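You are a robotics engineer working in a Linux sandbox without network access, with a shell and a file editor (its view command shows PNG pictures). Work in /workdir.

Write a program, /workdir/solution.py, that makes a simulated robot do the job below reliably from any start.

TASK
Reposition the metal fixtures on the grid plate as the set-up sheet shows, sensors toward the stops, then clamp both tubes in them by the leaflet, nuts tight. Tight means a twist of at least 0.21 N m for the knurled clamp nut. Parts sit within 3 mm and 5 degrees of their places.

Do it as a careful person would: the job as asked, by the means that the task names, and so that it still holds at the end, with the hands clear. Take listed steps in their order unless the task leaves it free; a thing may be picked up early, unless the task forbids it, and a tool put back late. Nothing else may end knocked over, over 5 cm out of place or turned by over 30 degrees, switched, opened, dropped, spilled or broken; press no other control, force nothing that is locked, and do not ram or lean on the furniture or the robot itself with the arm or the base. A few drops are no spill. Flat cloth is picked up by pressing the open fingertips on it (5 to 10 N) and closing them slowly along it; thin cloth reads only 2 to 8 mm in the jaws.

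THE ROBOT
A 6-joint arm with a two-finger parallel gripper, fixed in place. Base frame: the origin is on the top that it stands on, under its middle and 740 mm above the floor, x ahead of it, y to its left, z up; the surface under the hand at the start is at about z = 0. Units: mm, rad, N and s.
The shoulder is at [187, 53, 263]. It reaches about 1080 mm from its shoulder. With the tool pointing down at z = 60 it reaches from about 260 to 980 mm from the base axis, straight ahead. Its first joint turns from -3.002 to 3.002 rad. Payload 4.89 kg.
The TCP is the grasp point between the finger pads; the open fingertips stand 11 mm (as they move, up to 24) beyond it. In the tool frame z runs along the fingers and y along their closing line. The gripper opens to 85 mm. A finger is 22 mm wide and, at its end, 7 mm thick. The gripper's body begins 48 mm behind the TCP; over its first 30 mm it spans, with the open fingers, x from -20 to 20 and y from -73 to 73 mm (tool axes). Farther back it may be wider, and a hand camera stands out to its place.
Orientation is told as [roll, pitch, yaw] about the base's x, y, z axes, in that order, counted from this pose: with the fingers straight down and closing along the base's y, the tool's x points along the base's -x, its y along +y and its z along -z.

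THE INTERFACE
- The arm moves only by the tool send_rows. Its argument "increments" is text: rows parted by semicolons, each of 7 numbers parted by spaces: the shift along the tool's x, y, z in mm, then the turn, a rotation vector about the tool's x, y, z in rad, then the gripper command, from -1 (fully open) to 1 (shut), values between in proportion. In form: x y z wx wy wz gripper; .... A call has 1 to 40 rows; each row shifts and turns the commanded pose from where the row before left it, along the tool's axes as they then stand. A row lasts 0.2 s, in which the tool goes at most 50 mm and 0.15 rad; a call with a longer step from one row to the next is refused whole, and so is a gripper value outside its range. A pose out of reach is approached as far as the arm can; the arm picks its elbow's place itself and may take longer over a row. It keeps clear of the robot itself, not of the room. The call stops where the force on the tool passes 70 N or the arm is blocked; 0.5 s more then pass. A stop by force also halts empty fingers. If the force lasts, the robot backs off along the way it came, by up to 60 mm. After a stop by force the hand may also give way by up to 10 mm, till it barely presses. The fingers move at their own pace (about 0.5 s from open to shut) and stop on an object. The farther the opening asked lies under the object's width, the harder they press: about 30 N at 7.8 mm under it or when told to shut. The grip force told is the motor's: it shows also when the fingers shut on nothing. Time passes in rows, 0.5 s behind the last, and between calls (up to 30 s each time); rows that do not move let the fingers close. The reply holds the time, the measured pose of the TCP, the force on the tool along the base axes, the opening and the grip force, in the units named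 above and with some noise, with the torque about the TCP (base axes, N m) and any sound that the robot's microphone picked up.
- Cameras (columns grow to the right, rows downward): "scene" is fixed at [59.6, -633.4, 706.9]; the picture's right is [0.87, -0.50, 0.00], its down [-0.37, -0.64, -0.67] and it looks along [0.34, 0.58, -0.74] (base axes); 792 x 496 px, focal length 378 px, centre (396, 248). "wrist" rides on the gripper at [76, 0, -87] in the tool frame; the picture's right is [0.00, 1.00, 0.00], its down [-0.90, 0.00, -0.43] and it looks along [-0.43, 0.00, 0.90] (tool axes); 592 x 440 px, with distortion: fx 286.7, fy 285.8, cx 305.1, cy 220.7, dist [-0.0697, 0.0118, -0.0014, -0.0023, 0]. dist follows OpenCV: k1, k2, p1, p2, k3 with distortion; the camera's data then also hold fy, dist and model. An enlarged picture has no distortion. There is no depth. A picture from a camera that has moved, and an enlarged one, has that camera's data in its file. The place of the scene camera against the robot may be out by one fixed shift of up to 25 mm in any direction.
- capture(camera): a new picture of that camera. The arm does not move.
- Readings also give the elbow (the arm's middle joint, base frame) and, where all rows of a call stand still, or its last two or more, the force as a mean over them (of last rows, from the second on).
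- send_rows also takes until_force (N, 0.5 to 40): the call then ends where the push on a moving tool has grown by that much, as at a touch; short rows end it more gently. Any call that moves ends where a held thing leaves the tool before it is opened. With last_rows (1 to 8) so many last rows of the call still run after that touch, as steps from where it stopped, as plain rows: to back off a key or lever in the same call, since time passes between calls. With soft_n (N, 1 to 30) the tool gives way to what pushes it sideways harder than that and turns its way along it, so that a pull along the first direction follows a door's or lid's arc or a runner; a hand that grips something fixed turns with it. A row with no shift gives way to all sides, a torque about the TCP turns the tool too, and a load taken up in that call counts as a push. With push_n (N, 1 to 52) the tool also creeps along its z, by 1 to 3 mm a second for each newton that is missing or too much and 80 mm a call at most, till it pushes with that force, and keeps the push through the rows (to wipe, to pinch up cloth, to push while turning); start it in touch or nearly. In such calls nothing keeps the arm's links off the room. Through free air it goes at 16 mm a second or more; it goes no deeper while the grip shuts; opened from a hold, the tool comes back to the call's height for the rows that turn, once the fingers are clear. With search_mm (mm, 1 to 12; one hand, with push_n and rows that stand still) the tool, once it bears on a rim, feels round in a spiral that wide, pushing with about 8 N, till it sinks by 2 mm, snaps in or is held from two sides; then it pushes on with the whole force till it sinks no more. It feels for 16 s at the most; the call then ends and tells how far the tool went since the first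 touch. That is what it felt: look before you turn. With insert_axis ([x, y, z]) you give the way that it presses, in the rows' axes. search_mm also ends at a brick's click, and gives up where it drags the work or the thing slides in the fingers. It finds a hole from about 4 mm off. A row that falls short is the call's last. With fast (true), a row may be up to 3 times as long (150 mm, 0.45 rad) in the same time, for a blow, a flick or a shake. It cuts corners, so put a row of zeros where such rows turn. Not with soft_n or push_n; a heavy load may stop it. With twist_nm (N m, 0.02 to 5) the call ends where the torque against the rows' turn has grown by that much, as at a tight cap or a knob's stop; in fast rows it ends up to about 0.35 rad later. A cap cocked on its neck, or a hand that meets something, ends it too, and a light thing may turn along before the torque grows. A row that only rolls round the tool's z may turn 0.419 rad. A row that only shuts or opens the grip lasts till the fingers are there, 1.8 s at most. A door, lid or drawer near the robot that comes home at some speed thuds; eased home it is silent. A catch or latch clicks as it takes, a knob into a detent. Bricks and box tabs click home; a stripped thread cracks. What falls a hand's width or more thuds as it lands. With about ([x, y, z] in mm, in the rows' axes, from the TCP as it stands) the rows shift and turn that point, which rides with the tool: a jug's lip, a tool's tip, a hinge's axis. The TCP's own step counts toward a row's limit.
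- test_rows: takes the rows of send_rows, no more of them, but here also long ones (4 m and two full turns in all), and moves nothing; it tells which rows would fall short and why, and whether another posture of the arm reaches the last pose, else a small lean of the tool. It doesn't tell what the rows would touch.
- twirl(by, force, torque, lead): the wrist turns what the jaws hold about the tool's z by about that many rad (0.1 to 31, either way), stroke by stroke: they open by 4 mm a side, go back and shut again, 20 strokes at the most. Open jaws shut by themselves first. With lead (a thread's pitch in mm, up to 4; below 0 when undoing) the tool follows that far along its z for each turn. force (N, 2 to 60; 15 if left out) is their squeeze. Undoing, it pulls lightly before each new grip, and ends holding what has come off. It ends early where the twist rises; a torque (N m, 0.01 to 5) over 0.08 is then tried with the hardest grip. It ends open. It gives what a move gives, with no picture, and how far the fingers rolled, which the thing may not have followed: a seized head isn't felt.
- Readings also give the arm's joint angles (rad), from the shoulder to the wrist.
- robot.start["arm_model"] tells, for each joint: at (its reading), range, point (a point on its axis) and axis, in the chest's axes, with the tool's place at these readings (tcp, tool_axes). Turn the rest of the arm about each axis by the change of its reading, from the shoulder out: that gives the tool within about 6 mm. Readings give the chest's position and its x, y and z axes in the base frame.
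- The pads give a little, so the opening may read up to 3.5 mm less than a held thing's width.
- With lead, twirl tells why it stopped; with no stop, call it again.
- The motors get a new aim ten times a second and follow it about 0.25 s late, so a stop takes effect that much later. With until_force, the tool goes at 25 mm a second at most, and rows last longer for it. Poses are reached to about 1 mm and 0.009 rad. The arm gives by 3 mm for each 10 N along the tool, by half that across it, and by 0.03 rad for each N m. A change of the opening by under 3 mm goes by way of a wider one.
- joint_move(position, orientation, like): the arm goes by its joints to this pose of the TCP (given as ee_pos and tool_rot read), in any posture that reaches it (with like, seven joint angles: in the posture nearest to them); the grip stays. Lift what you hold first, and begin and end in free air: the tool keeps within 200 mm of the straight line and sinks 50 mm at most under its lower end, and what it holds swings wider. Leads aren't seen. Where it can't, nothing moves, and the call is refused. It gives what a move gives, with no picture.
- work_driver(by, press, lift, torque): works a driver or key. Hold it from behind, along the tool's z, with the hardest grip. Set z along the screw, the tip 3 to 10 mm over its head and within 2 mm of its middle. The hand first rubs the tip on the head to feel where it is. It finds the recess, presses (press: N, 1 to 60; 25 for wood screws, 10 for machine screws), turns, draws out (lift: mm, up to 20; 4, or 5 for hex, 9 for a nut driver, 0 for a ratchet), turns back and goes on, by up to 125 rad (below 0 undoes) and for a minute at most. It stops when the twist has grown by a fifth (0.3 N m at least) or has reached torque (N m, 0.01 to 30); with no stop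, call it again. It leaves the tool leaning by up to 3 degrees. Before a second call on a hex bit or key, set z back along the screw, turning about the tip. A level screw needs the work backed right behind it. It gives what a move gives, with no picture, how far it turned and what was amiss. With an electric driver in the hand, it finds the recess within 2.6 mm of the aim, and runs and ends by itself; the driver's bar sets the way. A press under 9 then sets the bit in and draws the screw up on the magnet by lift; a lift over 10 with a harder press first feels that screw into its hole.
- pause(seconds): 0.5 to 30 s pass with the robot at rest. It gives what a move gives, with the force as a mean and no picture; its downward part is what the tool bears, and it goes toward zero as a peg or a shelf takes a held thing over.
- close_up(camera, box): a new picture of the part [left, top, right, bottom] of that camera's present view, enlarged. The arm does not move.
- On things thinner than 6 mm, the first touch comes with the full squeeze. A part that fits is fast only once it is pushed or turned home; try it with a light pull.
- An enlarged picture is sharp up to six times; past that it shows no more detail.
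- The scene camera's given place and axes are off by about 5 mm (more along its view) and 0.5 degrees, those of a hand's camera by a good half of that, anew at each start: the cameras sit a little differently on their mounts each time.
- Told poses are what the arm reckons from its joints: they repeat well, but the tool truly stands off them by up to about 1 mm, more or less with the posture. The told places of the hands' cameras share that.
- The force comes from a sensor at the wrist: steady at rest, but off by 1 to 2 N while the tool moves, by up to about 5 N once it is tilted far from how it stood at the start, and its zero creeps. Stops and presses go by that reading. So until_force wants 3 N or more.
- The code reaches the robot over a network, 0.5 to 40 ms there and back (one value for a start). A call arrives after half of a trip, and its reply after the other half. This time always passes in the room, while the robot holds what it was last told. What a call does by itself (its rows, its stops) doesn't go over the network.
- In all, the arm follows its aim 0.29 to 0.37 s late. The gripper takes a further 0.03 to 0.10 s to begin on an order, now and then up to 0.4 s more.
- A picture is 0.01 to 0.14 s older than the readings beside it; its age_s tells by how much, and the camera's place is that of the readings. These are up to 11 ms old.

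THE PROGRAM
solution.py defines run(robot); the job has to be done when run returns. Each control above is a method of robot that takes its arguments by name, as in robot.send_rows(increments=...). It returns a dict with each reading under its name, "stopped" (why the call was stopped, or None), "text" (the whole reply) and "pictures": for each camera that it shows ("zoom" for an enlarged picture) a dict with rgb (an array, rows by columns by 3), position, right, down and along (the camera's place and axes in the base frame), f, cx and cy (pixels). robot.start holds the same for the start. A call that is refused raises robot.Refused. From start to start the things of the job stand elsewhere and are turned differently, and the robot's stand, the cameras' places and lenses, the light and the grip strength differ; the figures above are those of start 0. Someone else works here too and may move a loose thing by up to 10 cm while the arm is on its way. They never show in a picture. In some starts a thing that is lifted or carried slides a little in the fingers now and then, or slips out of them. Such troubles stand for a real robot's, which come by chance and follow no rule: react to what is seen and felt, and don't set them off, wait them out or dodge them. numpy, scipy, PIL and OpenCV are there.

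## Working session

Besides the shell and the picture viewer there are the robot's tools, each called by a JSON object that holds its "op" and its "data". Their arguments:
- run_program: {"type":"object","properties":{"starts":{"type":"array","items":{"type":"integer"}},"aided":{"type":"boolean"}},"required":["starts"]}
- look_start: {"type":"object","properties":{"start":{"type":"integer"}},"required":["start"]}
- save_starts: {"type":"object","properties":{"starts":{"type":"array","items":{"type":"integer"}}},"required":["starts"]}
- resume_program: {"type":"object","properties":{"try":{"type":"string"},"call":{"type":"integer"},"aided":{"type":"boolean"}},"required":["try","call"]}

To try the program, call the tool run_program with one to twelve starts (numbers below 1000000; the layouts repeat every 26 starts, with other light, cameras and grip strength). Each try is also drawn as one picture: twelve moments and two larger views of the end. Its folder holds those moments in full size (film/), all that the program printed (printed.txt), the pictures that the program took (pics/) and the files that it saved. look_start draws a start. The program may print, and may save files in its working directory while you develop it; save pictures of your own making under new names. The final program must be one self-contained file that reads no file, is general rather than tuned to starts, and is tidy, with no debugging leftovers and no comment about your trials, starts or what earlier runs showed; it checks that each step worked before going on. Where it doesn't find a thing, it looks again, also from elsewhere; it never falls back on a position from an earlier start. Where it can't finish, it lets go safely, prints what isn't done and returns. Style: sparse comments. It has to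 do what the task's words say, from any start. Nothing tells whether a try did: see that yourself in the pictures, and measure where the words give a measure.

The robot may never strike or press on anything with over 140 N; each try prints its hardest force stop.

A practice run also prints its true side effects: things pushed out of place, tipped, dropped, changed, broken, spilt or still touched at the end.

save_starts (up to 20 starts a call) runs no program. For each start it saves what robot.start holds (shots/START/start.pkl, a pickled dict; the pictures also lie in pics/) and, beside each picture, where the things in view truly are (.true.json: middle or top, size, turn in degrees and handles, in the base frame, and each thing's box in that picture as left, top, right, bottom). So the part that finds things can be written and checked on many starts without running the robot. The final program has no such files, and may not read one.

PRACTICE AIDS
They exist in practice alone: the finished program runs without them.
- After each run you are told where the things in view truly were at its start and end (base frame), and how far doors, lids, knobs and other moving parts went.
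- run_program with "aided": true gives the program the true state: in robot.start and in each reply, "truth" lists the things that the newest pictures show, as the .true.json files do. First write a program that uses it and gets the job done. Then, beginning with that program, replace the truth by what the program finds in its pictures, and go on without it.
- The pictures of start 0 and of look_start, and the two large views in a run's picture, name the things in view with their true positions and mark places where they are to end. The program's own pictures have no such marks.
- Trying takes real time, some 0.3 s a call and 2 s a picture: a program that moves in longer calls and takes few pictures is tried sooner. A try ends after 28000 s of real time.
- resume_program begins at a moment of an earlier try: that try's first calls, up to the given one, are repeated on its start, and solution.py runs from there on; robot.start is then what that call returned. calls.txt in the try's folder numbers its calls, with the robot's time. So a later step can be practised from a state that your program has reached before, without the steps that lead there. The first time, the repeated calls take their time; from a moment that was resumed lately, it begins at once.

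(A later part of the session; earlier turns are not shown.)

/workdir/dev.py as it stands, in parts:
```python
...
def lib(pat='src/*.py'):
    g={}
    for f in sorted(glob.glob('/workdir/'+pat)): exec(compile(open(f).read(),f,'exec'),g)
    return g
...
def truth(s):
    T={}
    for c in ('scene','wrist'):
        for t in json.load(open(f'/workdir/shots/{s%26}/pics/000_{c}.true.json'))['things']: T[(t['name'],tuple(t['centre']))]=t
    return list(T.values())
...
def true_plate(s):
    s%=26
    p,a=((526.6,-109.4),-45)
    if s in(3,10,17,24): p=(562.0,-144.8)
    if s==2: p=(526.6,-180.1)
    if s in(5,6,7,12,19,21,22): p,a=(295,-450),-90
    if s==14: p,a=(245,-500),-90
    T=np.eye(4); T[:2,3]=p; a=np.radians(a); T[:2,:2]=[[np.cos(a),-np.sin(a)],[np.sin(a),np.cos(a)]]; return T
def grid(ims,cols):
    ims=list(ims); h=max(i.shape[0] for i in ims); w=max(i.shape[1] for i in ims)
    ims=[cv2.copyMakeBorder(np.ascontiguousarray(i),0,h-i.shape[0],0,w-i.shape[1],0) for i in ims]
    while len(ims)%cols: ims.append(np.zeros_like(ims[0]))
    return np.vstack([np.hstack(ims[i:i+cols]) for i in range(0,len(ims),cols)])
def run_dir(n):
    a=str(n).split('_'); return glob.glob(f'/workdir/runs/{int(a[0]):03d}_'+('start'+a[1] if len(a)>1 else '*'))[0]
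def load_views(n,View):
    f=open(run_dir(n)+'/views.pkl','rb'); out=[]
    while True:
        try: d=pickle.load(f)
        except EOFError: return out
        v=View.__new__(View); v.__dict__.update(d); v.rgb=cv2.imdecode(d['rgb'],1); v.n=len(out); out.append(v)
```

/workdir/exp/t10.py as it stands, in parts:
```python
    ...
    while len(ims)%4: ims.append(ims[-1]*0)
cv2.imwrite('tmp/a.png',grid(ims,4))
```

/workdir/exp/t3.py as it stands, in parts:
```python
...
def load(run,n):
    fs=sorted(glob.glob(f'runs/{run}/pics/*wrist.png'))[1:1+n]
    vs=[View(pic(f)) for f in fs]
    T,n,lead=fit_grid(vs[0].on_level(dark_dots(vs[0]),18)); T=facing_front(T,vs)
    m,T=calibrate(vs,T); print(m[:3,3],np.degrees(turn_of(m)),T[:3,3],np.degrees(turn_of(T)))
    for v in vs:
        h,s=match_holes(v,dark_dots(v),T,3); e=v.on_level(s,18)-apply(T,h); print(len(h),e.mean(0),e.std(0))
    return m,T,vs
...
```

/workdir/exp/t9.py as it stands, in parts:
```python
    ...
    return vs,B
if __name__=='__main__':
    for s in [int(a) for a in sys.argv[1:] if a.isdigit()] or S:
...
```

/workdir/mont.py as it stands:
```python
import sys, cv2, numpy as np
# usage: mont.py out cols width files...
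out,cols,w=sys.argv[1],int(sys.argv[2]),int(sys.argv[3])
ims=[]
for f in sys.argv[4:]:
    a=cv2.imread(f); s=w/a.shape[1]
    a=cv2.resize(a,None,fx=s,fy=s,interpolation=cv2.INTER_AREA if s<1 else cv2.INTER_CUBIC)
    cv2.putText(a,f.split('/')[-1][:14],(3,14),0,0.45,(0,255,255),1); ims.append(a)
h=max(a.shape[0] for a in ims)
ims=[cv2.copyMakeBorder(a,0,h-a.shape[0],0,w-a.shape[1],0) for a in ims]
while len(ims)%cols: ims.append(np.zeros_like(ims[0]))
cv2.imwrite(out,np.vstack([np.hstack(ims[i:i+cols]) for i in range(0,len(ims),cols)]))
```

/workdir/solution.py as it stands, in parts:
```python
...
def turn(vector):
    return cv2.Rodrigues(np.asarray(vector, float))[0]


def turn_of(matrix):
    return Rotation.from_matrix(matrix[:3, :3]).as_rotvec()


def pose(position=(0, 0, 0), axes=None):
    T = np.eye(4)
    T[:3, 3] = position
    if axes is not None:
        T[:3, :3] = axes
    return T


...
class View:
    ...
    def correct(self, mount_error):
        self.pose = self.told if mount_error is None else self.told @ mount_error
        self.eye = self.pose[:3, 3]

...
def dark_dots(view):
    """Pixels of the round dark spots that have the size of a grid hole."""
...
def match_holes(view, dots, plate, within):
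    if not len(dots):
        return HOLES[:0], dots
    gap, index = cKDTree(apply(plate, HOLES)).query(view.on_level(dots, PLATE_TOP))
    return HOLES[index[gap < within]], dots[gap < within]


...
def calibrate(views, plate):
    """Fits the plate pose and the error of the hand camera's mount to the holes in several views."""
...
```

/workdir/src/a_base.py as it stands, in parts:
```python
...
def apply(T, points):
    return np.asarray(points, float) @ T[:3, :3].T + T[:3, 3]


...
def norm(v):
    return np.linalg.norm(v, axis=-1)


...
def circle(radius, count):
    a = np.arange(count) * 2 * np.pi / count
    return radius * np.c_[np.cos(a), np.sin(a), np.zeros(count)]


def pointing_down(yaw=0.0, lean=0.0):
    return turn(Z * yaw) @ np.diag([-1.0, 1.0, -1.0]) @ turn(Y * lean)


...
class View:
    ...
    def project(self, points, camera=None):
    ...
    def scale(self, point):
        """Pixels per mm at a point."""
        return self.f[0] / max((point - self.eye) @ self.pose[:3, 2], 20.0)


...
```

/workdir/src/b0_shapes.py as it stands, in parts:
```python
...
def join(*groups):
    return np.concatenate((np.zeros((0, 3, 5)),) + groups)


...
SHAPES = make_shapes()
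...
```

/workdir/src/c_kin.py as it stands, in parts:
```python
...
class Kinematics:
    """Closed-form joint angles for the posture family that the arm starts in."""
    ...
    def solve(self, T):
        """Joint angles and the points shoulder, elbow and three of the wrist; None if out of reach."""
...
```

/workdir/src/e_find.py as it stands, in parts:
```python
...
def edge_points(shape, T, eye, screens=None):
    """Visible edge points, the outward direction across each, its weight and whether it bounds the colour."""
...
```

```bash
cd /workdir; grep -v -E "rows|VIEW|found" runs/009_start6/log.txt | cut -c1-170 | head -150
```

```text
    9 plate [ 294.72 -449.65    0.  ] [  0.     0.   -89.92] [1.19 0.99 0.25] [85. 85. 82.]
   50 ===== vee [-80. -40.  18.] from [-179.88  -19.5    36.  ] t 38.3
   50 plan w 20 cost 0.06 tilts 0.0 0.0 True True
   59 confirm vee [13] 1.24 [-0.87 -0.63 -0.09] [-0.03 -0.   -0.04]
   63 gripped 20.1 [ 0.19 -0.83  0.43] [0.12 0.37 0.12]
   68 holes 16 0.07
   68 in hand 14 1.04 [ 0.02 -0.    0.18] [-0.07  3.83 -0.26] plate [-0.01 -0.32  0.27]
   72 short [ 0.28 -0.06  0.74] [-0.3  0.8 -2. ]
   74 confirm vee [15] 1.26 [ 0.29 -0.28 -0.05] [0.01 0.03 0.17]
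   74 ===== vee [ 80. -40.  18.] from [180.04 -19.88  36.  ] t 93.0
   74 plan w 20 cost 0.06 tilts 0.0 0.0 True True
   77 confirm vee [16] 1.28 [-1.17 -0.97 -0.07] [-0.01 -0.   -0.14]
   81 gripped 20.1 [-0.49 -0.76  0.11] [0.4  0.5  0.16]
   85 holes 16 0.09
   85 in hand 17 0.98 [-0.08 -0.13  2.05] [-0.06  5.38 -0.05] plate [-0.28 -0.58  0.38]
   88 short [ 0.01 -0.82 15.99] [-0.6  1.4 -2.4]
   90 confirm vee [18] 1.32 [ 0.19 -0.44 -0.01] [-0.    0.03  0.04]
   90 ===== vee [-80.  40.  18.] from [-180.12   60.4    36.  ] t 121.5
   91 plan w 52 cost 0.3 tilts 0.0 0.0 True True
   92 confirm vee [19] 1.2 [-0.06 -0.53 -0.11] [ 0.   -0.05  0.3 ]
   96 gripped 52.1 [-1.07 -0.08 -0.15] [-0.12 -0.56  0.17]
  101 holes 9 0.06
  101 in hand 20 0.82 [-1.75 -0.06  3.59] [ 0.03 -1.54 -0.12] plate [ 0.9  -0.61  0.12]
  103 short [-0.17 -0.21 15.99] [-0.7  1.2 -2.8]
  106 confirm vee [21] 1.24 [-0.57 -0.59 -0.08] [-0.01 -0.01 -0.11]
  106 ===== vee [80. 40. 18.] from [179.85  59.9   36.  ] t 150.1
  106 plan w 52 cost 0.3 tilts 0.0 0.0 True True
  108 confirm vee [22] 1.09 [-0.1  -0.61 -0.08] [-0.   -0.01 -0.13]
  112 gripped 52.1 [ 0.02 -0.03  0.13] [ 0.17  0.39 -0.09]
  116 holes 9 0.07
  116 in hand 23 0.92 [-1.18 -0.59  3.37] [-0.01 -1.76 -0.11] plate [ 0.84 -0.9   0.46]
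  119 short [0.16 0.6  3.26] [ 1.4  4.2 -2.5]
  122 confirm vee [24] 1.2 [-1.12 -0.89 -0.1 ] [-0.04 -0.04 -0.06]
  122 ===== stop [-120.   40.   18.] from [-180.57  100.4    49.  ] t 180.3
  122 plan w 20 cost 0.0 tilts 0.0 0.0 True True
  124 confirm stop [25] 1.34 [-1.05 -1.57 -0.01] [-0.02 -0.06  0.18]
  127 gripped 20.1 [-0.29 -0.43  0.35] [ 0.34 -0.13 -0.07]
  132 holes 15 0.09
  132 in hand 26 1.53 [-1.11 -0.26  0.32] [ 0.23 -1.24 -0.24] plate [-0.15 -0.64  0.25]
  135 short [0.14 0.07 0.09] [ 0.7  0.5 -2.8]
  137 confirm stop [27] 1.33 [ 0.47 -0.04 -0.01] [ 0.   -0.07  0.2 ]
  137 ===== stop [-120.  -40.   18.] from [179.96  99.76  49.  ] t 209.2
  137 plan w 20 cost 0.0 tilts 0.0 0.0 True True
  140 confirm stop [28] 1.36 [-0.94 -1.56 -0.01] [-0.03 -0.05  0.52]
  143 gripped 20.1 [-0.21 -1.02  0.45] [ 0.06 -0.54  0.18]
  148 holes 15 0.09
  148 in hand 29 1.57 [-1.24 -0.04  0.01] [ 0.12 -1.08 -0.03] plate [ 0.21 -0.36  0.32]
  151 short [ 0.23 -0.33 -0.39] [-0.4  1.2 -3.1]
  153 confirm stop [30] 1.33 [ 0.32 -0.63 -0.01] [-0.   -0.07 -0.05]
  153 ===== sensor [120.  40.  18.] from [  15.33 -202.44   44.  ] t 238.7
  153 plan w 30 cost 0.15 tilts 0.0 0.0 True True
  155 confirm sensor [31] 0.92 [-0.48 -0.42 -0.05] [-0.11  0.08 -0.2 ]
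  158 gripped 28.1 [ 0.2  -0.01  0.48] [ 0.13 -0.31  0.02]
  162 holes 8 0.08
  162 in hand 32 1.14 [ 1.66 -1.82 -0.88] [0.39 0.62 0.15] plate [ 0.88 -0.93  0.49]
  165 short [-0.17 -0.96 -0.89] [-0.3  0.8  0.3]
  167 confirm sensor [33] 0.92 [-1.01 -1.   -0.05] [-0.11  0.07 -0.03]
  167 ===== sensor [120. -40.  18.] from [-143.72 -190.47   44.  ] t 266.0
  167 plan w 30 cost 0.15 tilts 0.0 0.0 True True
  169 confirm sensor [34] 0.95 [ 0.02 -0.58 -0.05] [-0.04 -0.07 -1.02]
  173 gripped 28.1 [0.   0.13 0.38] [-0.09  0.15  0.13]
  177 holes 5 0.07
  177 in hand 35 1.13 [ 1.78 -1.74 -1.41] [0.48 0.19 0.04] plate [ 0.74 -0.96  0.29]
  181 short [ 0.01 -0.72 -1.12] [-1.7 -2.1  0. ]
  184 confirm sensor [36] 0.91 [-0.81 -0.7  -0.08] [-0.13  0.17 -0.05]
  184 ===== tube [-8.6 40.  55.7] from [-322.15   26.44   30.5 ] t 294.8
  184 plan w 25 cost 0.06 tilts 7.5 7.5 True True
  186 confirm tube [37] 1.57 [-0.21 -0.51  0.02] [-0.   -0.04 -0.09]
  190 gripped 24.8 [-0.61  0.13  0.2 ] [ 0.13 -0.16 -0.09]
  194 holes 14 0.05
  194 in hand 38 1.43 [ 0.32 -0.99 -0.27] [ 0.   -0.92  0.18] plate [ 0.52 -0.54  0.18]
  198 short [-0.06 -1.83 -0.51] [-0.8  1.3 -1.7]
  200 confirm tube [39] 1.68 [-0.75 -2.39  0.01] [ 0.    0.   -0.02]
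  200 ===== tube [ -8.6 -40.   55.7] from [-373.29   20.48   30.5 ] t 325.8
  201 plan w 25 cost 0.06 tilts 15.0 15.0 True True
  203 confirm tube [40] 1.21 [-0.15 -0.39  0.  ] [-0.   -0.01 -0.04]
  206 gripped 24.8 [0.6  0.28 0.11] [ 0.31  0.38 -0.09]
  211 holes 11 0.05
  211 in hand 41 1.43 [ 0.13 -1.01  0.2 ] [ 0.   -1.6   0.13] plate [ 0.43 -0.33  0.36]
  214 short [-0.19  0.18 -0.14] [-1.7  0.8 -1.8]
  217 confirm tube [42] 1.28 [-0.74 -0.71  0.  ] [-0.    0.   -0.16]
  217 ===== strap [-40.   -0.   68.2] from [ 142.01 -298.71   10.  ] t 357.6
  217 plan w 22 cost 0.03 tilts 0.0 0.0 True True
  219 confirm strap [43] 1.12 [-1.32 -0.42 -0.06] [ 0.04 -0.01  0.38]
  222 gripped 22.1 [-1.02  0.17  0.39] [-0.12  0.44 -0.13]
  224 MISHAP the move was stopped
  233 ===== strap [-40.   -0.   68.2] from [ 143.26 -293.9    10.  ] t 387.0
  233 plan w 22 cost 0.03 tilts 0.0 0.0 True True
  235 confirm strap [47] 1.13 [-0.6  -0.86 -0.07] [ 0.08 -0.02  0.15]
  238 gripped 22.1 [ 0.58 -0.05 -0.7 ] [0.18 0.2  0.47]
  244 holes 28 0.05
  244 in hand 48 0.94 [-0.13 -0.15 -0.6 ] [ 0.04 -1.07  0.08] plate [ 0.05 -0.37  0.36]
  247 short [ 0.07 -0.33 11.48] [ 0.3  1.7 -2.5]
  249 confirm strap [49] 1.1 [ 1.02 -0.51 -0.08] [-0.    0.05  0.16]
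  249 ===== strap [40.   0.  68.2] from [316.3   24.69  10.  ] t 418.0
  250 plan w 22 cost 0.03 tilts 0.0 0.0 True True
  251 confirm strap [50] 1.06 [-1.8  -1.12  0.04] [-0.04  0.01  0.04]
  255 gripped 22.1 [-0.1   0.52  0.29] [ 0.11  0.13 -0.11]
  260 holes 28 0.07
  260 in hand 51 1.17 [-0.64 -0.15 -0.84] [0.   0.62 0.09] plate [ 0.05 -0.52  0.45]
  264 short [ 0.34 -0.98 -1.16] [-0.6  1.3 -2.6]
  267 confirm strap [52] 1.03 [ 0.18 -1.01 -0.09] [-0.    0.09  0.15]
  267 ===== washer [-40.   -0.   84.2] from [ 276.12 -228.15    4.  ] t 449.2
  267 plan w 24 cost 0.28 tilts 0.0 0.0 True True
  270 confirm washer [53] 0.92 [-1.35 -0.26  0.01] [-0.01 -0.    2.33]
  273 gripped 23.8 [ 0.4  -0.23  0.22] [ 0.11  0.39 -0.05]
  278 holes 18 0.08
  278 in hand 54 0.92 [ 0.05 -1.35  0.66] [ 0.02 -1.33  0.01] plate [ 0.46 -0.73  0.42]
  282 short [ 0.1   0.34 -0.34] [-0.9  0.6  1. ]
  285 confirm washer [55] 1.11 [-0.47 -0.11  0.01] [-0.03 -0.01  0.79]
  285 ===== washer [40.   0.  84.2] from [434.71  68.48   4.  ] t 478.3
  286 plan w 24 cost 0.93 tilts 7.5 7.5 False True
  288 confirm washer [56] 0.9 [-1.13  0.08 -0.03] [ 0.01  0.02 -0.04]
  292 gripped 23.8 [-0.39 -0.16  0.3 ] [ 0.    0.04 -0.06]
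  296 in hand 57 0.65 [ 0.36 -0.99 -1.09] [-0.   -0.78 -0.  ] plate [0. 0. 0.]
  299 short [ 0.14 -0.22 -1.9 ] [-0.8  2.6  4.9]
  301 confirm washer [58] 0.88 [ 0.4   0.73 -0.02] [-0.01 -0.   10.66]
  301 ===== washer [40.   0.  84.2] from [  -0.73 -229.6     3.98] t 507.6
  301 plan w 24 cost 0.28 tilts 0.01 0.0 True True
  302 confirm washer [59] 0.88 [-0.29  0.26  0.01] [-0.01  0.   17.3 ]
  306 gripped 24.1 [ 0.23  0.62 -0.37] [-0.12 -0.13 -0.34]
  309 holes 19 0.06
  309 in hand 60 0.89 [ 0.07 -1.22 -0.46] [ 0.02 -0.13  0.  ] plate [ 0.55 -0.74  0.35]
  314 short [-0.05  0.15 -0.61] [-0.3  0.7  0.7]
  316 confirm washer [61] 1.13 [-0.72  0.06  0.01] [-0.02 -0.01 -7.97]
  316 ===== nut [-40.   -0.   88.2] from [ 270.94 -139.33   10.  ] t 533.1
  316 plan w 32 cost 0.09 tilts 0.0 0.0 True True
  318 confirm nut [62] 1.0 [-1.35  0.09  0.09] [-0.   -0.02 30.13]
  322 gripped 30.7 [-0.12  0.53  0.3 ] [-0.13  0.11  0.24]
  327 holes 18 0.08
  327 in hand 63 1.02 [-0.03 -1.31  1.48] [ 0.02  0.25 -0.  ] plate [ 0.46 -0.53  0.16]
  330 short [ 0.12  0.73 18.52] [-0.5  1.3  0.6]
  363 twirl [-0.28 -0.37 15.22] t: 620.1
ee_pos: [295.2, -410.1, 130.3]
tool_rot: [0.005, -0.004, 2.354]
contact_force: [-0.5, 0.8, -0.1]
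mean force: [-0.38, 0.99, 0.2]
wrist_torque: [-0.09, -0.08, 0.0]
width: 46.5
finger_force: 0.1
joint angles: [-1.333, 0.25, 0.0, 2.204, 2.452, 1.578, 2.594]
elbow: [91.2, -100.0, 675.0]
chest position: [-0.0, 0.1, 263.1]
chest axes: [[1.0, 0.0, 0.0], [0.0, 1.0, 0.0], [0.0, 0.0, 1.0]]
fingers rolled: 18.326
strokes: 7 ['stopped', 'text', 't', 'ee_pos', 'tool_rot', 'contact_force', 'mean force', 'wrist_torque', 'width', 'finger_force', 'joint angles', 'elbow', 'chest position
  397 twirl [-0.68 -0.67 13.12] t: 682.1
ee_pos: [294.8, -410.4, 128.2]
tool_rot: [-0.014, -0.012, 2.355]
contact_force: [-0.3, 0.7, -0.2]
```

```bash
cd /workdir && grep -E "twirl|rolled|strokes|stopped|^[a-z ]*$" runs/009_start6/log.txt | cut -c1-110 | head -50; grep -n -B1 -A4 "short.*15.99" runs/009_start6/log.txt | cut -c1-330 | head -8; grep -B3 MISHAP runs/009_start6/log.txt | cut -c1-330; grep -A14 twirl runs/009_start6/log.txt | tail -16 | cut -c1-600;  ls runs/009_start6; tail -5 runs/009_start6/calls.txt | cut -c1-300
```

```text
   72 rows 8 {'until_force': 8} [ 254.2 -370.1   49.4] [0.56 0.19 4.89] [-0.3  0.8 -2. ] 20.1 stopped in row 8
   88 rows 8 {'until_force': 8} [ 253.2 -531.    62.5] [ 0.12 -1.34 19.68] [-0.6  1.4 -2.4] 20.1 stopped in ro
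  103 rows 8 {'until_force': 8} [ 333.9 -371.5   57. ] [ 0.27 -0.92 20.69] [-0.7  1.2 -2.8] 52.1 stopped in ro
  119 rows 8 {'until_force': 8} [ 334.7 -531.2   45.1] [0.71 0.71 6.33] [ 1.4  4.2 -2.5] 52.1 stopped in row 8
  135 rows 8 {'until_force': 8} [ 335.9 -329.8   74.5] [ 0.28 -0.46  3.98] [ 0.7  0.5 -2.8] 20.1 stopped in ro
  151 rows 8 {'until_force': 8} [ 256.5 -330.3   74.5] [-0.14  0.85  3.71] [-0.4  1.2 -3.1] 20.1 stopped in ro
  165 rows 8 {'until_force': 8} [ 335.8 -569.7   74.5] [-0.85 -0.51  3.31] [-0.3  0.8  0.3] 28.1 stopped in ro
  181 rows 8 {'until_force': 8} [ 255.9 -569.3   74.5] [-1.38 -1.04  3.35] [-1.7 -2.1  0. ] 28.1 stopped in ro
  198 rows 16 {'until_force': 8} [ 335.1 -444.5   69.7] [-0.62 -1.36  2.89] [-0.8  1.3 -1.7] 24.8 stopped in r
  214 rows 16 {'until_force': 8} [ 255.2 -445.8   69. ] [-0.48  0.17  3.82] [-1.7  0.8 -1.8] 24.8 stopped in r
  224 MISHAP the move was stopped
  247 rows 17 {'until_force': 8} [ 295.8 -410.2   99. ] [-0.56 -0.46 16.06] [ 0.3  1.7 -2.5] 22.1 stopped in r
  264 rows 17 {'until_force': 8} [ 295.5 -491.    87.7] [0.07 0.05 3.08] [-0.6  1.3 -2.6] 22.1 stopped in row 
  282 rows 13 {'until_force': 8} [ 295.7 -410.4  105. ] [0.2  0.19 3.11] [-0.9  0.6  1. ] 23.8 stopped in row 
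  314 rows 13 {'until_force': 8} [ 295.4 -490.1  105.2] [-0.4   1.01  2.87] [-0.3  0.7  0.7] 24.1 stopped in r
  330 rows 4 {'until_force': 8} [ 295.6 -409.   133.6] [-0.07  0.17  1.94] [-0.5  1.3  0.6] 30.7 stopped in ro
  363 twirl [-0.28 -0.37 15.22] t: 620.1
fingers rolled: 18.326
strokes: 7 ['stopped', 'text', 't', 'ee_pos', 'tool_rot', 'contact_force', 'mean force', 'wrist_torque', 'widt
  397 twirl [-0.68 -0.67 13.12] t: 682.1
fingers rolled: 15.708
strokes: 6 ['stopped', 'text', 't', 'ee_pos', 'tool_rot', 'contact_force', 'mean force', 'wrist_torque', 'widt
  435 twirl [-0.18 -0.27 11.32] t: 728.9
fingers rolled: 6.807
strokes: 5
stopped: the twist at the wrist rose to the torque asked for ['stopped', 'text', 't', 'ee_pos', 'tool_rot', 'c
  453 twirl [-0.38 -0.07 11.32] t: 742.7
fingers rolled: 0.454
strokes: 2
stopped: the twist at the wrist rose to the torque asked for ['stopped', 'text', 't', 'ee_pos', 'tool_rot', 'c
  474 twirl [-0.48 -0.77 11.72] t: 757.5
fingers rolled: 1.082
strokes: 3
stopped: the twist at the wrist rose to the torque asked for ['stopped', 'text', 't', 'ee_pos', 'tool_rot', 'c
  488 twirl [-0.18 -0.47 12.02] t: 768.7
fingers rolled: 0.017
strokes: 2
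stopped: the twist at the wrist rose to the torque asked for ['stopped', 'text', 't', 'ee_pos', 'tool_rot', 'c
  503 twirl [ 0.12 -0.37 12.22] t: 780.5
fingers rolled: 0.017
strokes: 2
stopped: the twist at the wrist rose to the torque asked for ['stopped', 'text', 't', 'ee_pos', 'tool_rot', 'c
  515 twirl [ 0.22 -0.37 12.32] t: 792.4
fingers rolled: 0.017
strokes: 2
stopped: the twist at the wrist rose to the torque asked for ['stopped', 'text', 't', 'ee_pos', 'tool_rot', 'c
  558 twirl [-0.73  0.9  12.31] t: 882.1
fingers rolled: 18.326
strokes: 7 ['stopped', 'text', 't', 'ee_pos', 'tool_rot', 'contact_force', 'mean force', 'wrist_torque', 'widt
  589 twirl [-0.33  0.9   9.21] t: 943.9
94-   88 rows 8 {'until_force': 8} [ 253.2 -531.    62.5] [ 0.12 -1.34 19.68] [-0.6  1.4 -2.4] 20.1 stopped in row 3: the force on the tool changed by as much as was asked; the commanded pose now lies on the row's line, as far along as the tool got ['t: 117.3', 'wrist_torque: [-0.2, -0.09, -0.01]', 'finger_force: 31.8']
95:   88 short [ 0.01 -0.82 15.99] [-0.6  1.4 -2.4]
96-   89 rows 2 {} [ 253.2 -531.    62.5] [0. 0. 0.] [-0.3  0.9  0.5] 38.3 None ['t: 118.5', 'mean force: [-0.29, 1.24, -0.19]', 'wrist_torque: [-0.13, -0.04, -0.02]', 'finger_force: 0.1']
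97-   89 rows 5 {} [ 252.5 -530.4  127.6] [-0.7  0.6  0.1] [ 0.1  1.5 -0.8] 38.3 None ['t: 120.1', 'wrist_torque: [-0.22, 0.01, -0.03]', 'finger_force: 0.1']
98-   90 rows 2 {} [ 252.6 -530.4  127.4] [-0.6  0.6 -0.1] [-0.3  1.4 -0.1] 85.1 None ['t: 121.5', 'mean force: [-0.21, 1.35, -0.24]', 'wrist_torque: [-0.18, -0.05, -0.02]', 'finger_force: 0.0']
99-   90 VIEW 18
--
122-  103 rows 8 {'until_force': 8} [ 333.9 -371.5   57. ] [ 0.27 -0.92 20.69] [-0.7  1.2 -2.8] 52.1 stopped in row 4: the force on the tool changed by as much as was asked; the commanded pose now lies on the row's line, as far along as the tool got ['t: 146.1', 'wrist_torque: [-0.11, -0.09, 0.01]', 'finger_force: 31.0']
  222 gripped 22.1 [-1.02  0.17  0.39] [-0.12  0.44 -0.13]
  223 rows 5 {'until_force': 30} [  -4.9 -591.4   46.5] [ 0.11  0.07 -0.99] [-0.3  0.3 -3.3] 22.1 None ['t: 371.3', 'wrist_torque: [-0.05, -0.05, 0.0]', 'finger_force: 31.4']
  224 rows 24 {} [  -4.7 -592.2  160.9] [-298.33 -182.55   18.25] [-1.   1.4 -3.1] 22.1 None ['t: 372.8', 'wrist_torque: [-0.2, -0.16, 0.0]', 'finger_force: 32.1', "out of reach, approached as far as the arm can: row 4 (row 4: the arm would meet the robot's body; short by 16.0 mm and 0.0 rad)"]
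  224 MISHAP the move was stopped
stopped: the twist at the wrist rose to the torque asked for ['stopped', 'text', 't', 'ee_pos', 'tool_rot', 'contact_force', 'mean force', 'wrist_torque', 'width', 'finger_force', 'joint angles', 'elbow', 'chest position', 'chest axes', 'fingers rolled', 'strokes', 'pictures']
  683 twirl [-0.23  0.2   8.81] t: 1050.3
ee_pos: [295.0, -490.3, 123.8]
tool_rot: [0.002, -0.005, -2.117]
contact_force: [-0.5, 0.4, -0.3]
mean force: [-0.59, 0.27, -0.2]
wrist_torque: [-0.01, -0.08, 0.02]
width: 45.5
finger_force: 0.0
joint angles: [-1.372, 0.393, 0.0, 2.012, 2.41, 1.574, 0.745]
elbow: [99.2, -158.2, 656.1]
chest position: [-0.0, 0.1, 263.1]
chest axes: [[1.0, 0.0, 0.0], [0.0, 1.0, 0.0], [0.0, 0.0, 1.0]]
fingers rolled: 0.017
strokes: 2
stopped: the twist at the wrist rose to the torque asked for ['stopped', 'text', 't', 'ee_pos', 'tool_rot', 'contact_force', 'mean force', 'wrist_torque', 'width', 'finger_force', 'joint angles', 'elbow', 'chest position', 'chest axes', 'fingers rolled', 'strokes', 'pictures']
calls.txt
film
film.png
log.txt
notes.pkl
pics
printed.txt
solution.py
views.pkl
400 1050.3 s twirl
401 1051.3 s send_rows
402 1052.9 s send_rows
403 1054.1 s send_rows
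404 1054.1 s close_up
```

```bash
cd /workdir && sed -n '/===== strap/,$p' runs/009_start11/log.txt | grep -v -E "VIEW|rows [0-9]* \{\}" | cut -c1-260 | head -24
```

```text
  223 ===== strap [-40.   -0.   68.2] from [ 320.91 -247.84   10.  ] t 376.4
  223 plan w 22 cost 0.03 tilts 0.0 0.0 True True
  225 confirm strap [46] 0.98 [ 0.23 -0.05 -0.03] [ 0.01 -0.01 -0.06]
  228 rows 6 {'until_force': 8} [ 580.  -511.4   27. ] [-0.56 -0.02  0.49] [ 0.8 -0.6 -0.1] 40.0 None ['t: 388.1', 'wrist_torque: [0.1, 0.12, 0.0]', 'finger_force: 0.0']
  229 gripped 22.1 [ 0.03 -0.63  0.05] [-0.   -0.3  -0.02]
  230 rows 5 {'until_force': 30} [ 580.  -511.1   46.2] [-0.56  0.28 -0.31] [ 0.8 -0.5 -3.4] 22.1 None ['t: 391.0', 'wrist_torque: [0.1, 0.12, 0.0]', 'finger_force: 30.7']
  234 holes 29 0.07
  234 in hand 47 1.06 [ 0.61 -0.57 -0.15] [ 0.03 -2.66  0.15] plate [-0.37  0.24  0.41]
  236 rows 17 {'until_force': 8} [499.3 -81.5 125.6] [ 0.27 -0.44 41.72] [ 0.6  0.1 -2.5] 22.1 stopped in row 6: the force on the tool changed by as much as was asked; the commanded pose now lies on the row's line, as far along as the tool got ['t: 401.3', 'wr
  236 short [ 0.24 -0.42 37.71] [ 0.6  0.1 -2.5]
  239 confirm strap [48] 0.42 [-0.31  1.55  0.01] [-0.   -0.02  1.83]
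  239 MISHAP it is not where it was put
  248 found strap 0.11 [  98.07 -120.12   32.26] [-1.    0.02 -0.08]
  272 found strap 0.14 [ 136.64 -121.96   29.35] [-1.    0.04 -0.04]
  301 found strap 0.16 [-27.23  -2.06  28.7 ] [-1.    0.09 -0.05]
  301 ===== strap [-40.   -0.   68.2] from [469.46  -3.69  10.87] t 485.7
  301 plan w 22 cost 0.03 tilts 3.38 0.0 True False
  306 confirm strap [74] 1.07 [ 0.02 -0.45 -1.36] [-0.55  2.14 -0.03]
  307 confirm strap [74, 75] 1.09 [0.31 0.59 1.18] [ 0.37 -1.04  0.11]
  307 plan w 22 cost 0.03 tilts 0.0 0.0 True True
  309 confirm strap [76] 1.04 [-0.63 -0.21 -0.02] [-0.    0.   -0.04]
  312 rows 6 {'until_force': 8} [ 857.4 -443.7   27.1] [0.33 0.73 0.29] [1.1 0.4 0.1] 40.7 None ['t: 512.0', 'wrist_torque: [-0.03, 0.14, 0.0]', 'finger_force: 0.1']
  313 gripped 22.1 [-0.52 -0.13  0.04] [-0.34 -0.17  0.07]
  314 rows 4 {'until_force': 30} [ 857.5 -444.1   46.9] [0.43 0.33 0.09] [ 1.  -0.2 -3.7] 22.1 None ['t: 514.8', 'wrist_torque: [0.05, 0.13, 0.0]', 'finger_force: 30.5']
```

View /workdir/runs/009_start6/film.png

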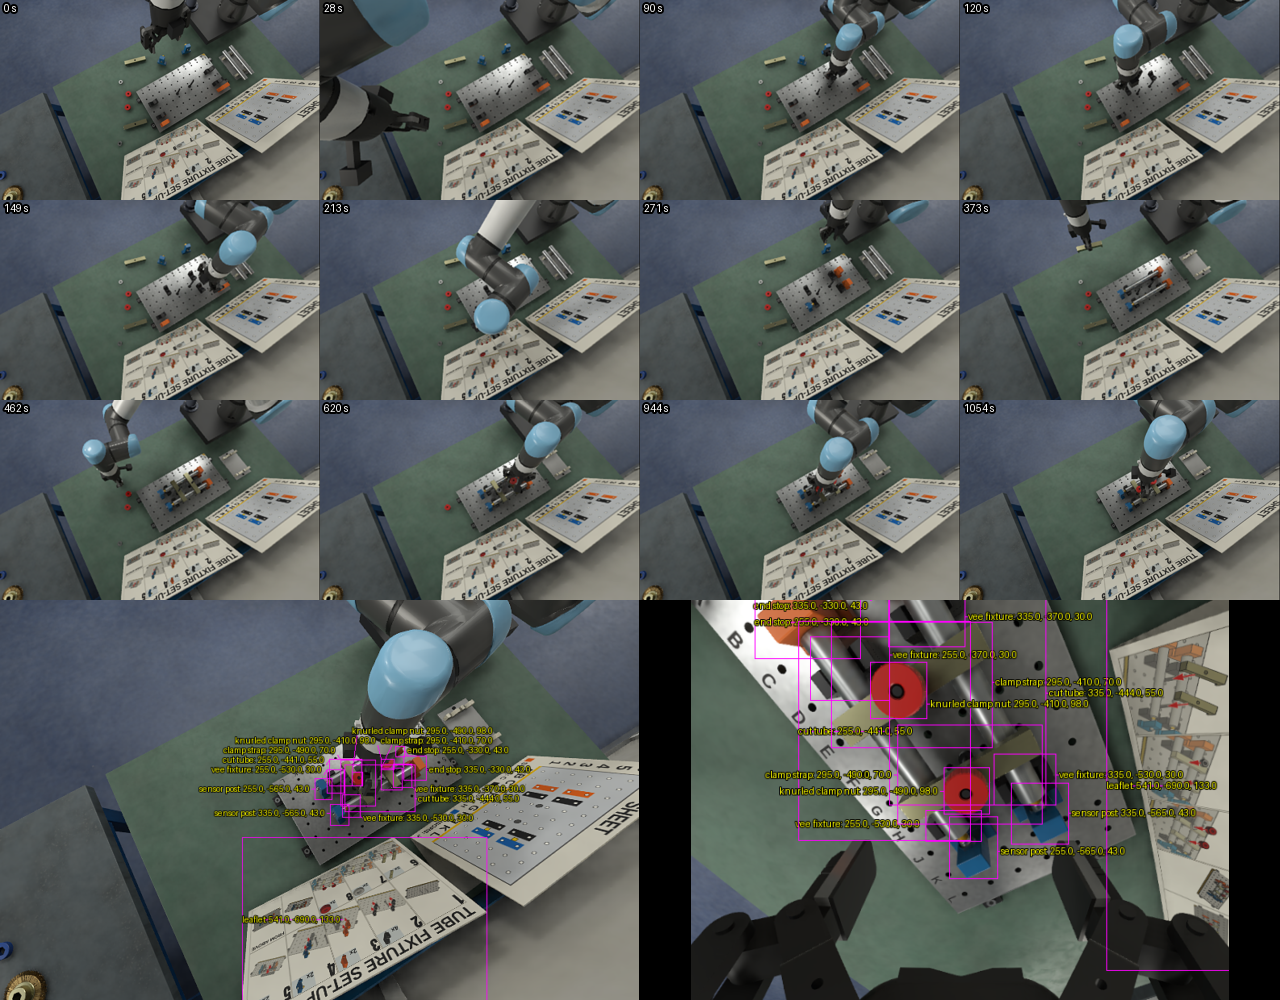

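```bash
cd /workdir && cat > exp/notes.py <<'E'
from dev import *
import sys
G=lib(); globals().update(G)
def load_notes(n):
    f=open(run_dir(n)+'/notes.pkl','rb'); out=[]
    while True:
        try: out.append(pickle.load(f))
        except EOFError: return out
def crop(v,kind,poses,others=None,size=440,rad=None):
    sh=SHAPES[kind]; m=apply(poses[0],sh.middle)
    u=v.project(m); r=(rad or max(sh.radius*1.2,25))*v.scale(m); h=size/2; z=h/r
    im=cv2.warpAffine(v.rgb[:,:,::-1],np.array([[z,0,h-z*u[0]],[0,z,h-z*u[1]]]),(size,size),flags=cv2.INTER_CUBIC)
    im=(255*(im/255.)**.7).astype(np.uint8)
    for T,c in zip(poses,((255,255,0),(255,0,255))):
        for p in (v.project(edge_points(sh,T,v.eye,None if others is None else join(others,v.hand))[0])-u)*z+h:
            if abs(p).max()<3000: cv2.circle(im,(int(p[0]*16),int(p[1]*16)),12,c,-1,cv2.LINE_AA,4)
    cv2.putText(im,str(v.n),(4,16),0,.55,(0,255,255),1)
    return im
if __name__=='__main__':
    ims=[]
    for a in sys.argv[1:]:
        if '_' in a: vs=load_views(a,View); N=load_notes(a); continue
        if a[0]=='f': ims.append(cv2.resize(vs[int(a[1:])].rgb[:,:,::-1],(440,327),interpolation=cv2.INTER_AREA)); continue
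        n=[x for x in N if int(a) in x[0]][-1]
        ims.append(crop(vs[int(a)],n[1],n[2:4],n[4]))
    cv2.imwrite('tmp/a.png',grid(ims,min(4,len(ims))))
E
./py exp/notes.py 9_6 17 20 26 32 38 48 54 63
```

```text
(no output)
```

View /workdir/tmp/a.png

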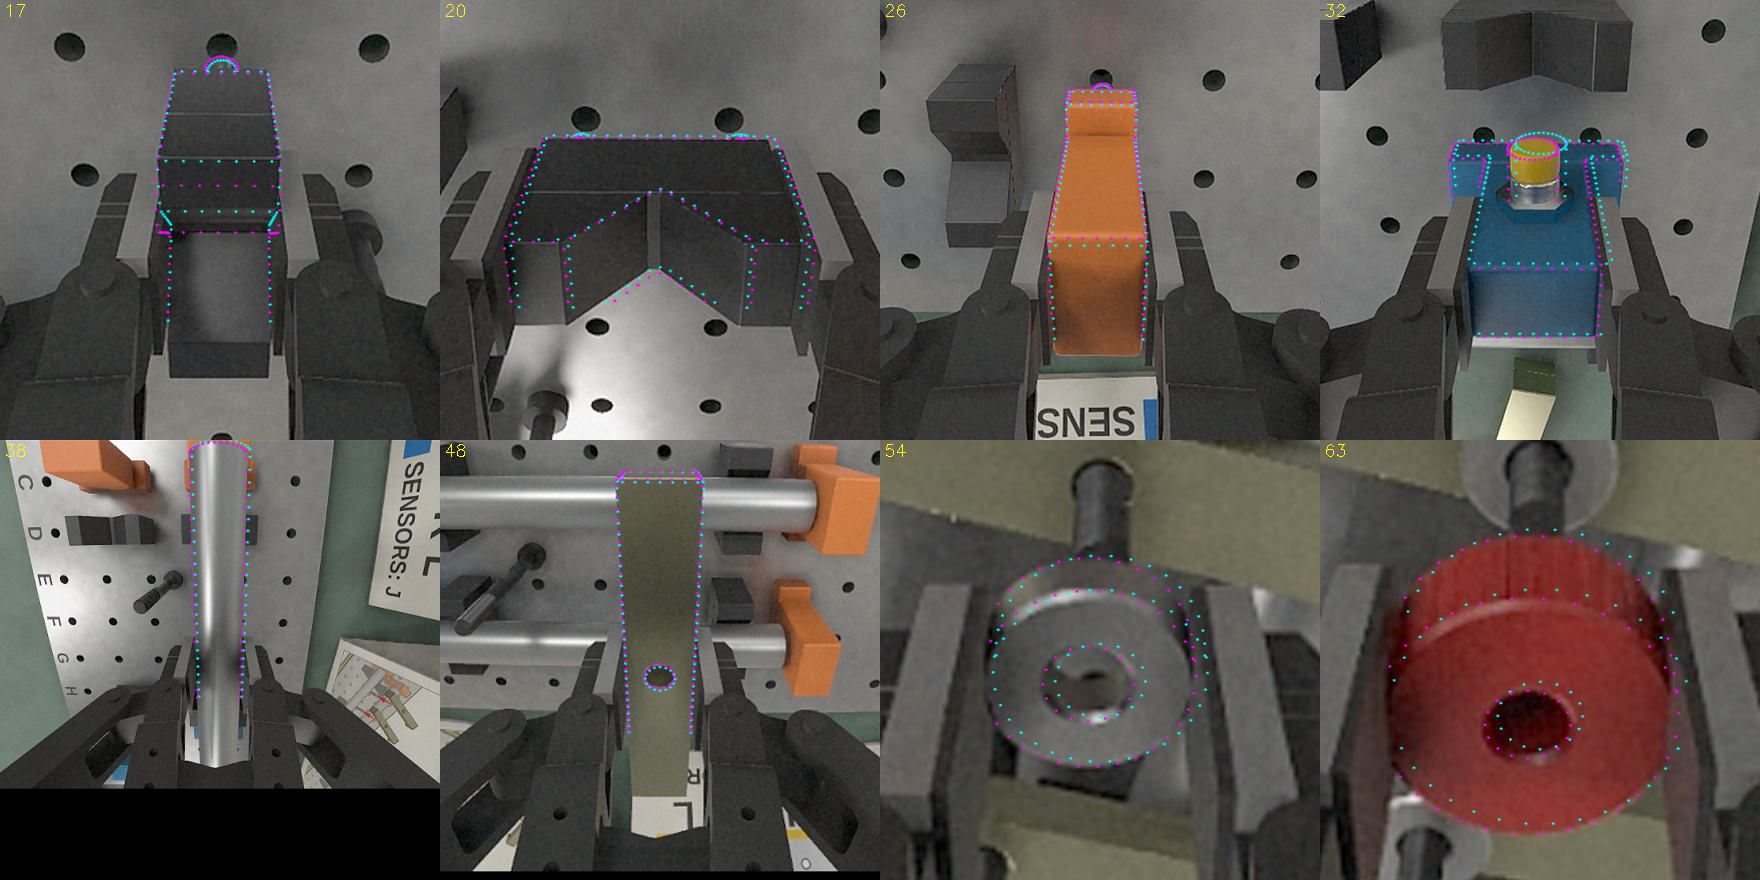

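```bash
cd /workdir
cat > exp/t13.py <<'E'
from exp.notes import *
for run,s in(('9_6',6),('9_11',11)):
    vs=load_views(run,View); P=true_plate(s)
    for sel in (vs[:4],vs[:13],vs[:13]+vs[13:43:3],vs[13:43]):
        m,p=calibrate(sel,P); print(len(sel),m[:3,3],np.degrees(turn_of(m)),p[:3,3],np.degrees(turn_of(p))[2])
    for v in vs[:30]:
        v.correct(m); h,d=match_holes(v,dark_dots(v),P,4)
        if len(h)<10: continue
        r=least_squares(lambda x:(v.project(apply(P,h),v.told@pose(x[:3],turn(x[3:])))-d).ravel(),np.zeros(6),loss='soft_l1',f_scale=.3,x_scale='jac')
        if s==6: print(v.n,len(h),int(v.eye[2]),v.dist.any(),r.x[:3],np.degrees(r.x[3:]),np.abs(r.fun).mean().round(2))
E
./py exp/t13.py
```

```text
4 [1.19 0.98 0.25] [ 0.04  0.14 -0.31] [ 294.72 -449.65    0.  ] -89.91559344664897
13 [ 1.06 -0.46  0.3 ] [-0.14  0.17 -0.22] [ 294.79 -449.79    0.  ] -90.00779556085678
23 [ 1.84 -0.05  0.49] [-0.1   0.08 -0.23] [ 294.59 -449.81    0.  ] -89.99626470979408
30 [1.82 0.15 0.39] [-0.05  0.04 -0.24] [ 294.22 -449.84    0.  ] -90.0146684894398
0 50 437 True [-0.36  1.21  0.2 ] [ 0.1   0.28 -0.18] 0.04
1 49 437 True [1.61 2.5  0.52] [ 0.17  0.08 -0.24] 0.04
2 51 437 True [3.17 0.15 0.5 ] [-0.08 -0.05 -0.27] 0.03
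3 49 437 True [ 0.64 -0.73 -0.33] [-0.15  0.22 -0.19] 0.05
4 11 479 False [ 2.58 -1.71 -0.29] [-0.24  0.06 -0.22] 0.02
5 37 480 False [ 2.17 -0.83 -0.22] [-0.17  0.05 -0.24] 0.03
6 52 479 False [ 1.96 -0.44  0.08] [-0.12  0.08 -0.24] 0.04
7 36 479 False [ 1.99 -0.95  0.03] [-0.16  0.1  -0.25] 0.03
10 28 480 False [ 0.01 -0.98  0.02] [-0.19  0.26 -0.2 ] 0.04
11 40 479 False [-0.22 -0.03 -0.03] [-0.1   0.31 -0.15] 0.03
12 14 466 False [-0.32 -0.27 -0.26] [-0.1   0.33 -0.13] 0.03
14 16 162 False [1.21 1.72 0.64] [ 0.2   0.15 -0.25] 0.15
17 16 163 False [1.57 1.75 0.75] [ 0.23  0.11 -0.16] 0.14
26 15 188 False [1.24 2.04 0.67] [ 0.22  0.19 -0.19] 0.17
27 11 229 False [1.14 1.44 0.75] [ 0.12  0.11 -0.22] 0.12
29 15 187 False [1.29 1.9  0.62] [ 0.29  0.13 -0.24] 0.2
4 [ 0.93 -0.58 -1.3 ] [-0.12 -0.08 -0.  ] [ 528.05 -109.82    0.  ] -44.95967233533171
13 [ 0.9  -0.14 -1.14] [-0.06 -0.1   0.01] [ 528.04 -109.87    0.  ] -44.98469976028156
23 [ 0.95  0.   -1.01] [-0.03 -0.1   0.01] [ 528.12 -109.92    0.  ] -44.98473414168572
30 [ 1.02  0.05 -1.  ] [-0.01 -0.13  0.02] [ 528.06 -109.96    0.  ] -44.98181454714934
```

```bash
cd /workdir && cat > exp/t14.py <<'E'
from dev import *
globals().update(lib())
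K=Kinematics(pickle.load(open('shots/6/start.pkl','rb')))
for z in (27,92,130,161,177,250):
    q,p=K.solve(pose((-4.7,-592.2,z),pointing_down())); print(z,q[:3],p[1],p[2],norm(p[1][:2]-(-88,-167)))
w=[]
for s in range(26):
    for t in truth(s):
        r=K.solve(pose((*t['centre'][:2],60),pointing_down()))
        if r and r[0][0]<-1.72: w.append((round(r[0][0],2),s,t['name'],t['centre']))
print(*sorted(w)[:12],sep='\n')
E
./py exp/t14.py; grep -h "out of reach" runs/00[89]*/log.txt | cut -c1-60; grep -A13 twirl runs/009_start6/log.txt | grep -E "twirl|rolled" | paste - - | tail -9
```

```text
27 [-1.91  0.67  1.89] [ -27.05 -249.41  596.01] [ -98.35 -453.67  269.08] 102.4975905618454
92 [-1.91  0.54  1.87] [ -12.43 -207.51  626.84] [ -98.35 -453.67  334.08] 85.74305538761568
130 [-1.91  0.48  1.85] [  -4.26 -184.1   640.72] [ -98.35 -453.67  372.08] 85.47046566170738
161 [-1.91  0.43  1.83] [   2.01 -166.14  649.95] [ -98.35 -453.67  403.08] 90.01530342246242
177 [-1.91  0.4   1.81] [   5.07 -157.38  654.03] [ -98.35 -453.67  419.08] 93.56597506247942
250 [-1.91  0.31  1.72] [  17.15 -122.76  667.71] [ -98.35 -453.67  492.08] 114.08099776670302
(np.float64(-1.93), 22, 'sensor post', [56.0, -396.0, 38.0])
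(np.float64(-1.91), 6, 'clamp strap', [-4.0, -592.0, 10.0])
(np.float64(-1.89), 6, 'sensor post', [99.0, -305.0, 38.0])
(np.float64(-1.86), 12, 'sensor post', [67.0, -441.0, 38.0])
(np.float64(-1.83), 19, 'sensor post', [47.0, -573.0, 38.0])
(np.float64(-1.81), 14, 'knurled clamp nut', [6.0, -777.0, 10.0])
(np.float64(-1.8), 6, 'sensor post', [89.0, -461.0, 38.0])
(np.float64(-1.79), 7, 'clamp strap', [70.0, -580.0, 10.0])
(np.float64(-1.79), 12, 'knurled clamp nut', [34.0, -720.0, 10.0])
(np.float64(-1.77), 5, 'knurled clamp nut', [68.0, -627.0, 10.0])
(np.float64(-1.77), 21, 'sensor post', [75.0, -592.0, 38.0])
(np.float64(-1.75), 6, 'thick washer', [67.0, -726.0, 4.0])
  275 rows 11 {} [185.1 177.1 382.1] [13.59 -6.73 -0.69] [ 0
  275 rows 4 {} [185.2 176.9 382. ] [13.69 -6.93 -0.79] [ 0.
  361 rows 11 {} [183.4 177.1 383.3] [11.89 -6.73  0.51] [ 1
  362 rows 4 {} [183.2 178.  383.5] [11.69 -5.83  0.71] [ 0.
  362 rows 7 {} [183.2 178.  383.4] [-19.21 -14.22   0.61] [
  362 rows 7 {} [183.2 178.  383.5] [-19.21 -14.22   0.71] [
  445 rows 11 {} [184.3 176.3 382.3] [12.79 -7.53 -0.49] [-0
  446 rows 4 {} [183.7 176.9 382.4] [12.19 -6.93 -0.39] [-0.
  224 rows 24 {} [  -4.7 -592.2  160.9] [-298.33 -182.55   1
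  229 rows 12 {} [  -9.9 -585.7  277.1] [157.29  62.7   24.5
  230 rows 32 {} [  -9.7 -585.6  593.3] [163.82 -25.97 340.7
  558 twirl [-0.73  0.9  12.31] t: 882.1	fingers rolled: 18.326
strokes: 7 ['stopped', 'text', 't', 'ee_pos', 'tool_rot', 'contact_force', 'mean force', 'wrist_torque', 'width', 'finger_force', 'joint angles', 'elbow', 'chest position', 'chest axes', 'fingers rolled', 'strokes', 'pictures']	  589 twirl [-0.33  0.9   9.21] t: 943.9
fingers rolled: 15.882	strokes: 6 ['stopped', 'text', 't', 'ee_pos', 'tool_rot', 'contact_force', 'mean force', 'wrist_torque', 'width', 'finger_force', 'joint angles', 'elbow', 'chest position', 'chest axes', 'fingers rolled', 'strokes', 'pictures']
  623 twirl [-0.23  0.3   7.81] t: 991.3	fingers rolled: 7.784
  636 twirl [-0.33  0.1   7.91] t: 1003.2	fingers rolled: 0.017
  648 twirl [-0.33 -0.    8.01] t: 1014.9	fingers rolled: 0.017
  659 twirl [-0.43 -0.    8.21] t: 1026.9	fingers rolled: 0.017
  670 twirl [-0.23  0.1   8.71] t: 1038.7	fingers rolled: 0.0
  683 twirl [-0.23  0.2   8.81] t: 1050.3	fingers rolled: 0.017
```

```bash
cd /workdir && sed -n '/224 rows 24/,/=====/p' runs/009_start6/log.txt | sed "s/\['t:.*finger_force[^,]*//" | cut -c1-260; grep -h "out of reach" runs/009_start11/log.txt | head -1 | sed "s/\['t:.*finger_force[^,]*//"; python3 - <<'E'
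import json
print([(s,[round(x) for x in json.load(open(f'/workdir/shots/{s}/pics/000_scene.json'))['position']]) for s in (0,2,3,5,6,7,11,12,14,19,21,22)])
E
python3 mont.py tmp/a.png 2 700 shots/6/pics/000_scene.png shots/22/pics/000_scene.png
```

```text
  224 rows 24 {} [  -4.7 -592.2  160.9] [-298.33 -182.55   18.25] [-1.   1.4 -3.1] 22.1 None , "out of reach, approached as far as the arm can: row 4 (row 4: the arm would meet the robot's body; short by 16.0 mm and 0.0 rad)"]
  224 MISHAP the move was stopped
  225 rows 2 {} [  -4.8 -592.3  160.7] [-0.1 -0.1 -0.2] [-1.   1.1  0.6] 30.4 None , 'heard: thud']
  225 rows 1 {} [  -4.8 -592.3  160.7] [0. 0. 0.] [-0.7  1.2  0.5] 30.4 None 
  226 rows 7 {} [  -5.3 -655.9  302.1] [-0.39  0.15  0.01] [-1.2  1.6  0.2] 30.4 None 
  226 VIEW 44
  227 rows 7 {} [  66.  -532.3  294. ] [ 0.63  0.   -0.15] [ 0.9 -0.2 -1.3] 30.4 None 
  228 VIEW 45
  229 rows 12 {} [  -9.9 -585.7  277.1] [157.29  62.7   24.53] [-0.6  1.3 -0.3] 30.4 None , "out of reach, approached as far as the arm can: row 4 (row 4: the arm would meet the robot's body; short by 10.0 mm and 0.035 rad)"]
  230 rows 32 {} [  -9.7 -585.6  593.3] [163.82 -25.97 340.73] [-0.5  1.  -0.7] 30.4 None , "out of reach, approached as far as the arm can: row 9 (row 9: the arm would meet the robot's body; short by 40.0 mm and 0.0 rad)"]
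  231 rows 13 {} [ 107.6 -722.8  252.3] [ 0.07 -0.67 -0.46] [-0.6  1.   0.6] 30.4 None 
  232 VIEW 46
  233 found strap 1.11 [ 143.26 -293.9    11.23] [ 0.01 -0.01  1.  ]
  233 ===== strap [-40.   -0.   68.2] from [ 143.26 -293.9    10.  ] t 387.0
  275 rows 11 {} [185.1 177.1 382.1] [13.59 -6.73 -0.69] [ 0.4 -0.1 -0.2] 84.9 None , "out of reach, approached as far as the arm can: row 8 (row 8: the arm would meet the robot's body; short by 15.0 mm and 0.052 rad)"]
[(0, [60, -633, 707]), (2, [395, -647, 700]), (3, [73, -495, 552]), (5, [393, -494, 701]), (6, [395, -647, 700]), (7, [66, -646, 544]), (11, [70, -487, 552]), (12, [215, -645, 540]), (14, [399, -498, 700]), (19, [63, -501, 703]), (21, [390, -644, 542]), (22, [223, -644, 540])]
```

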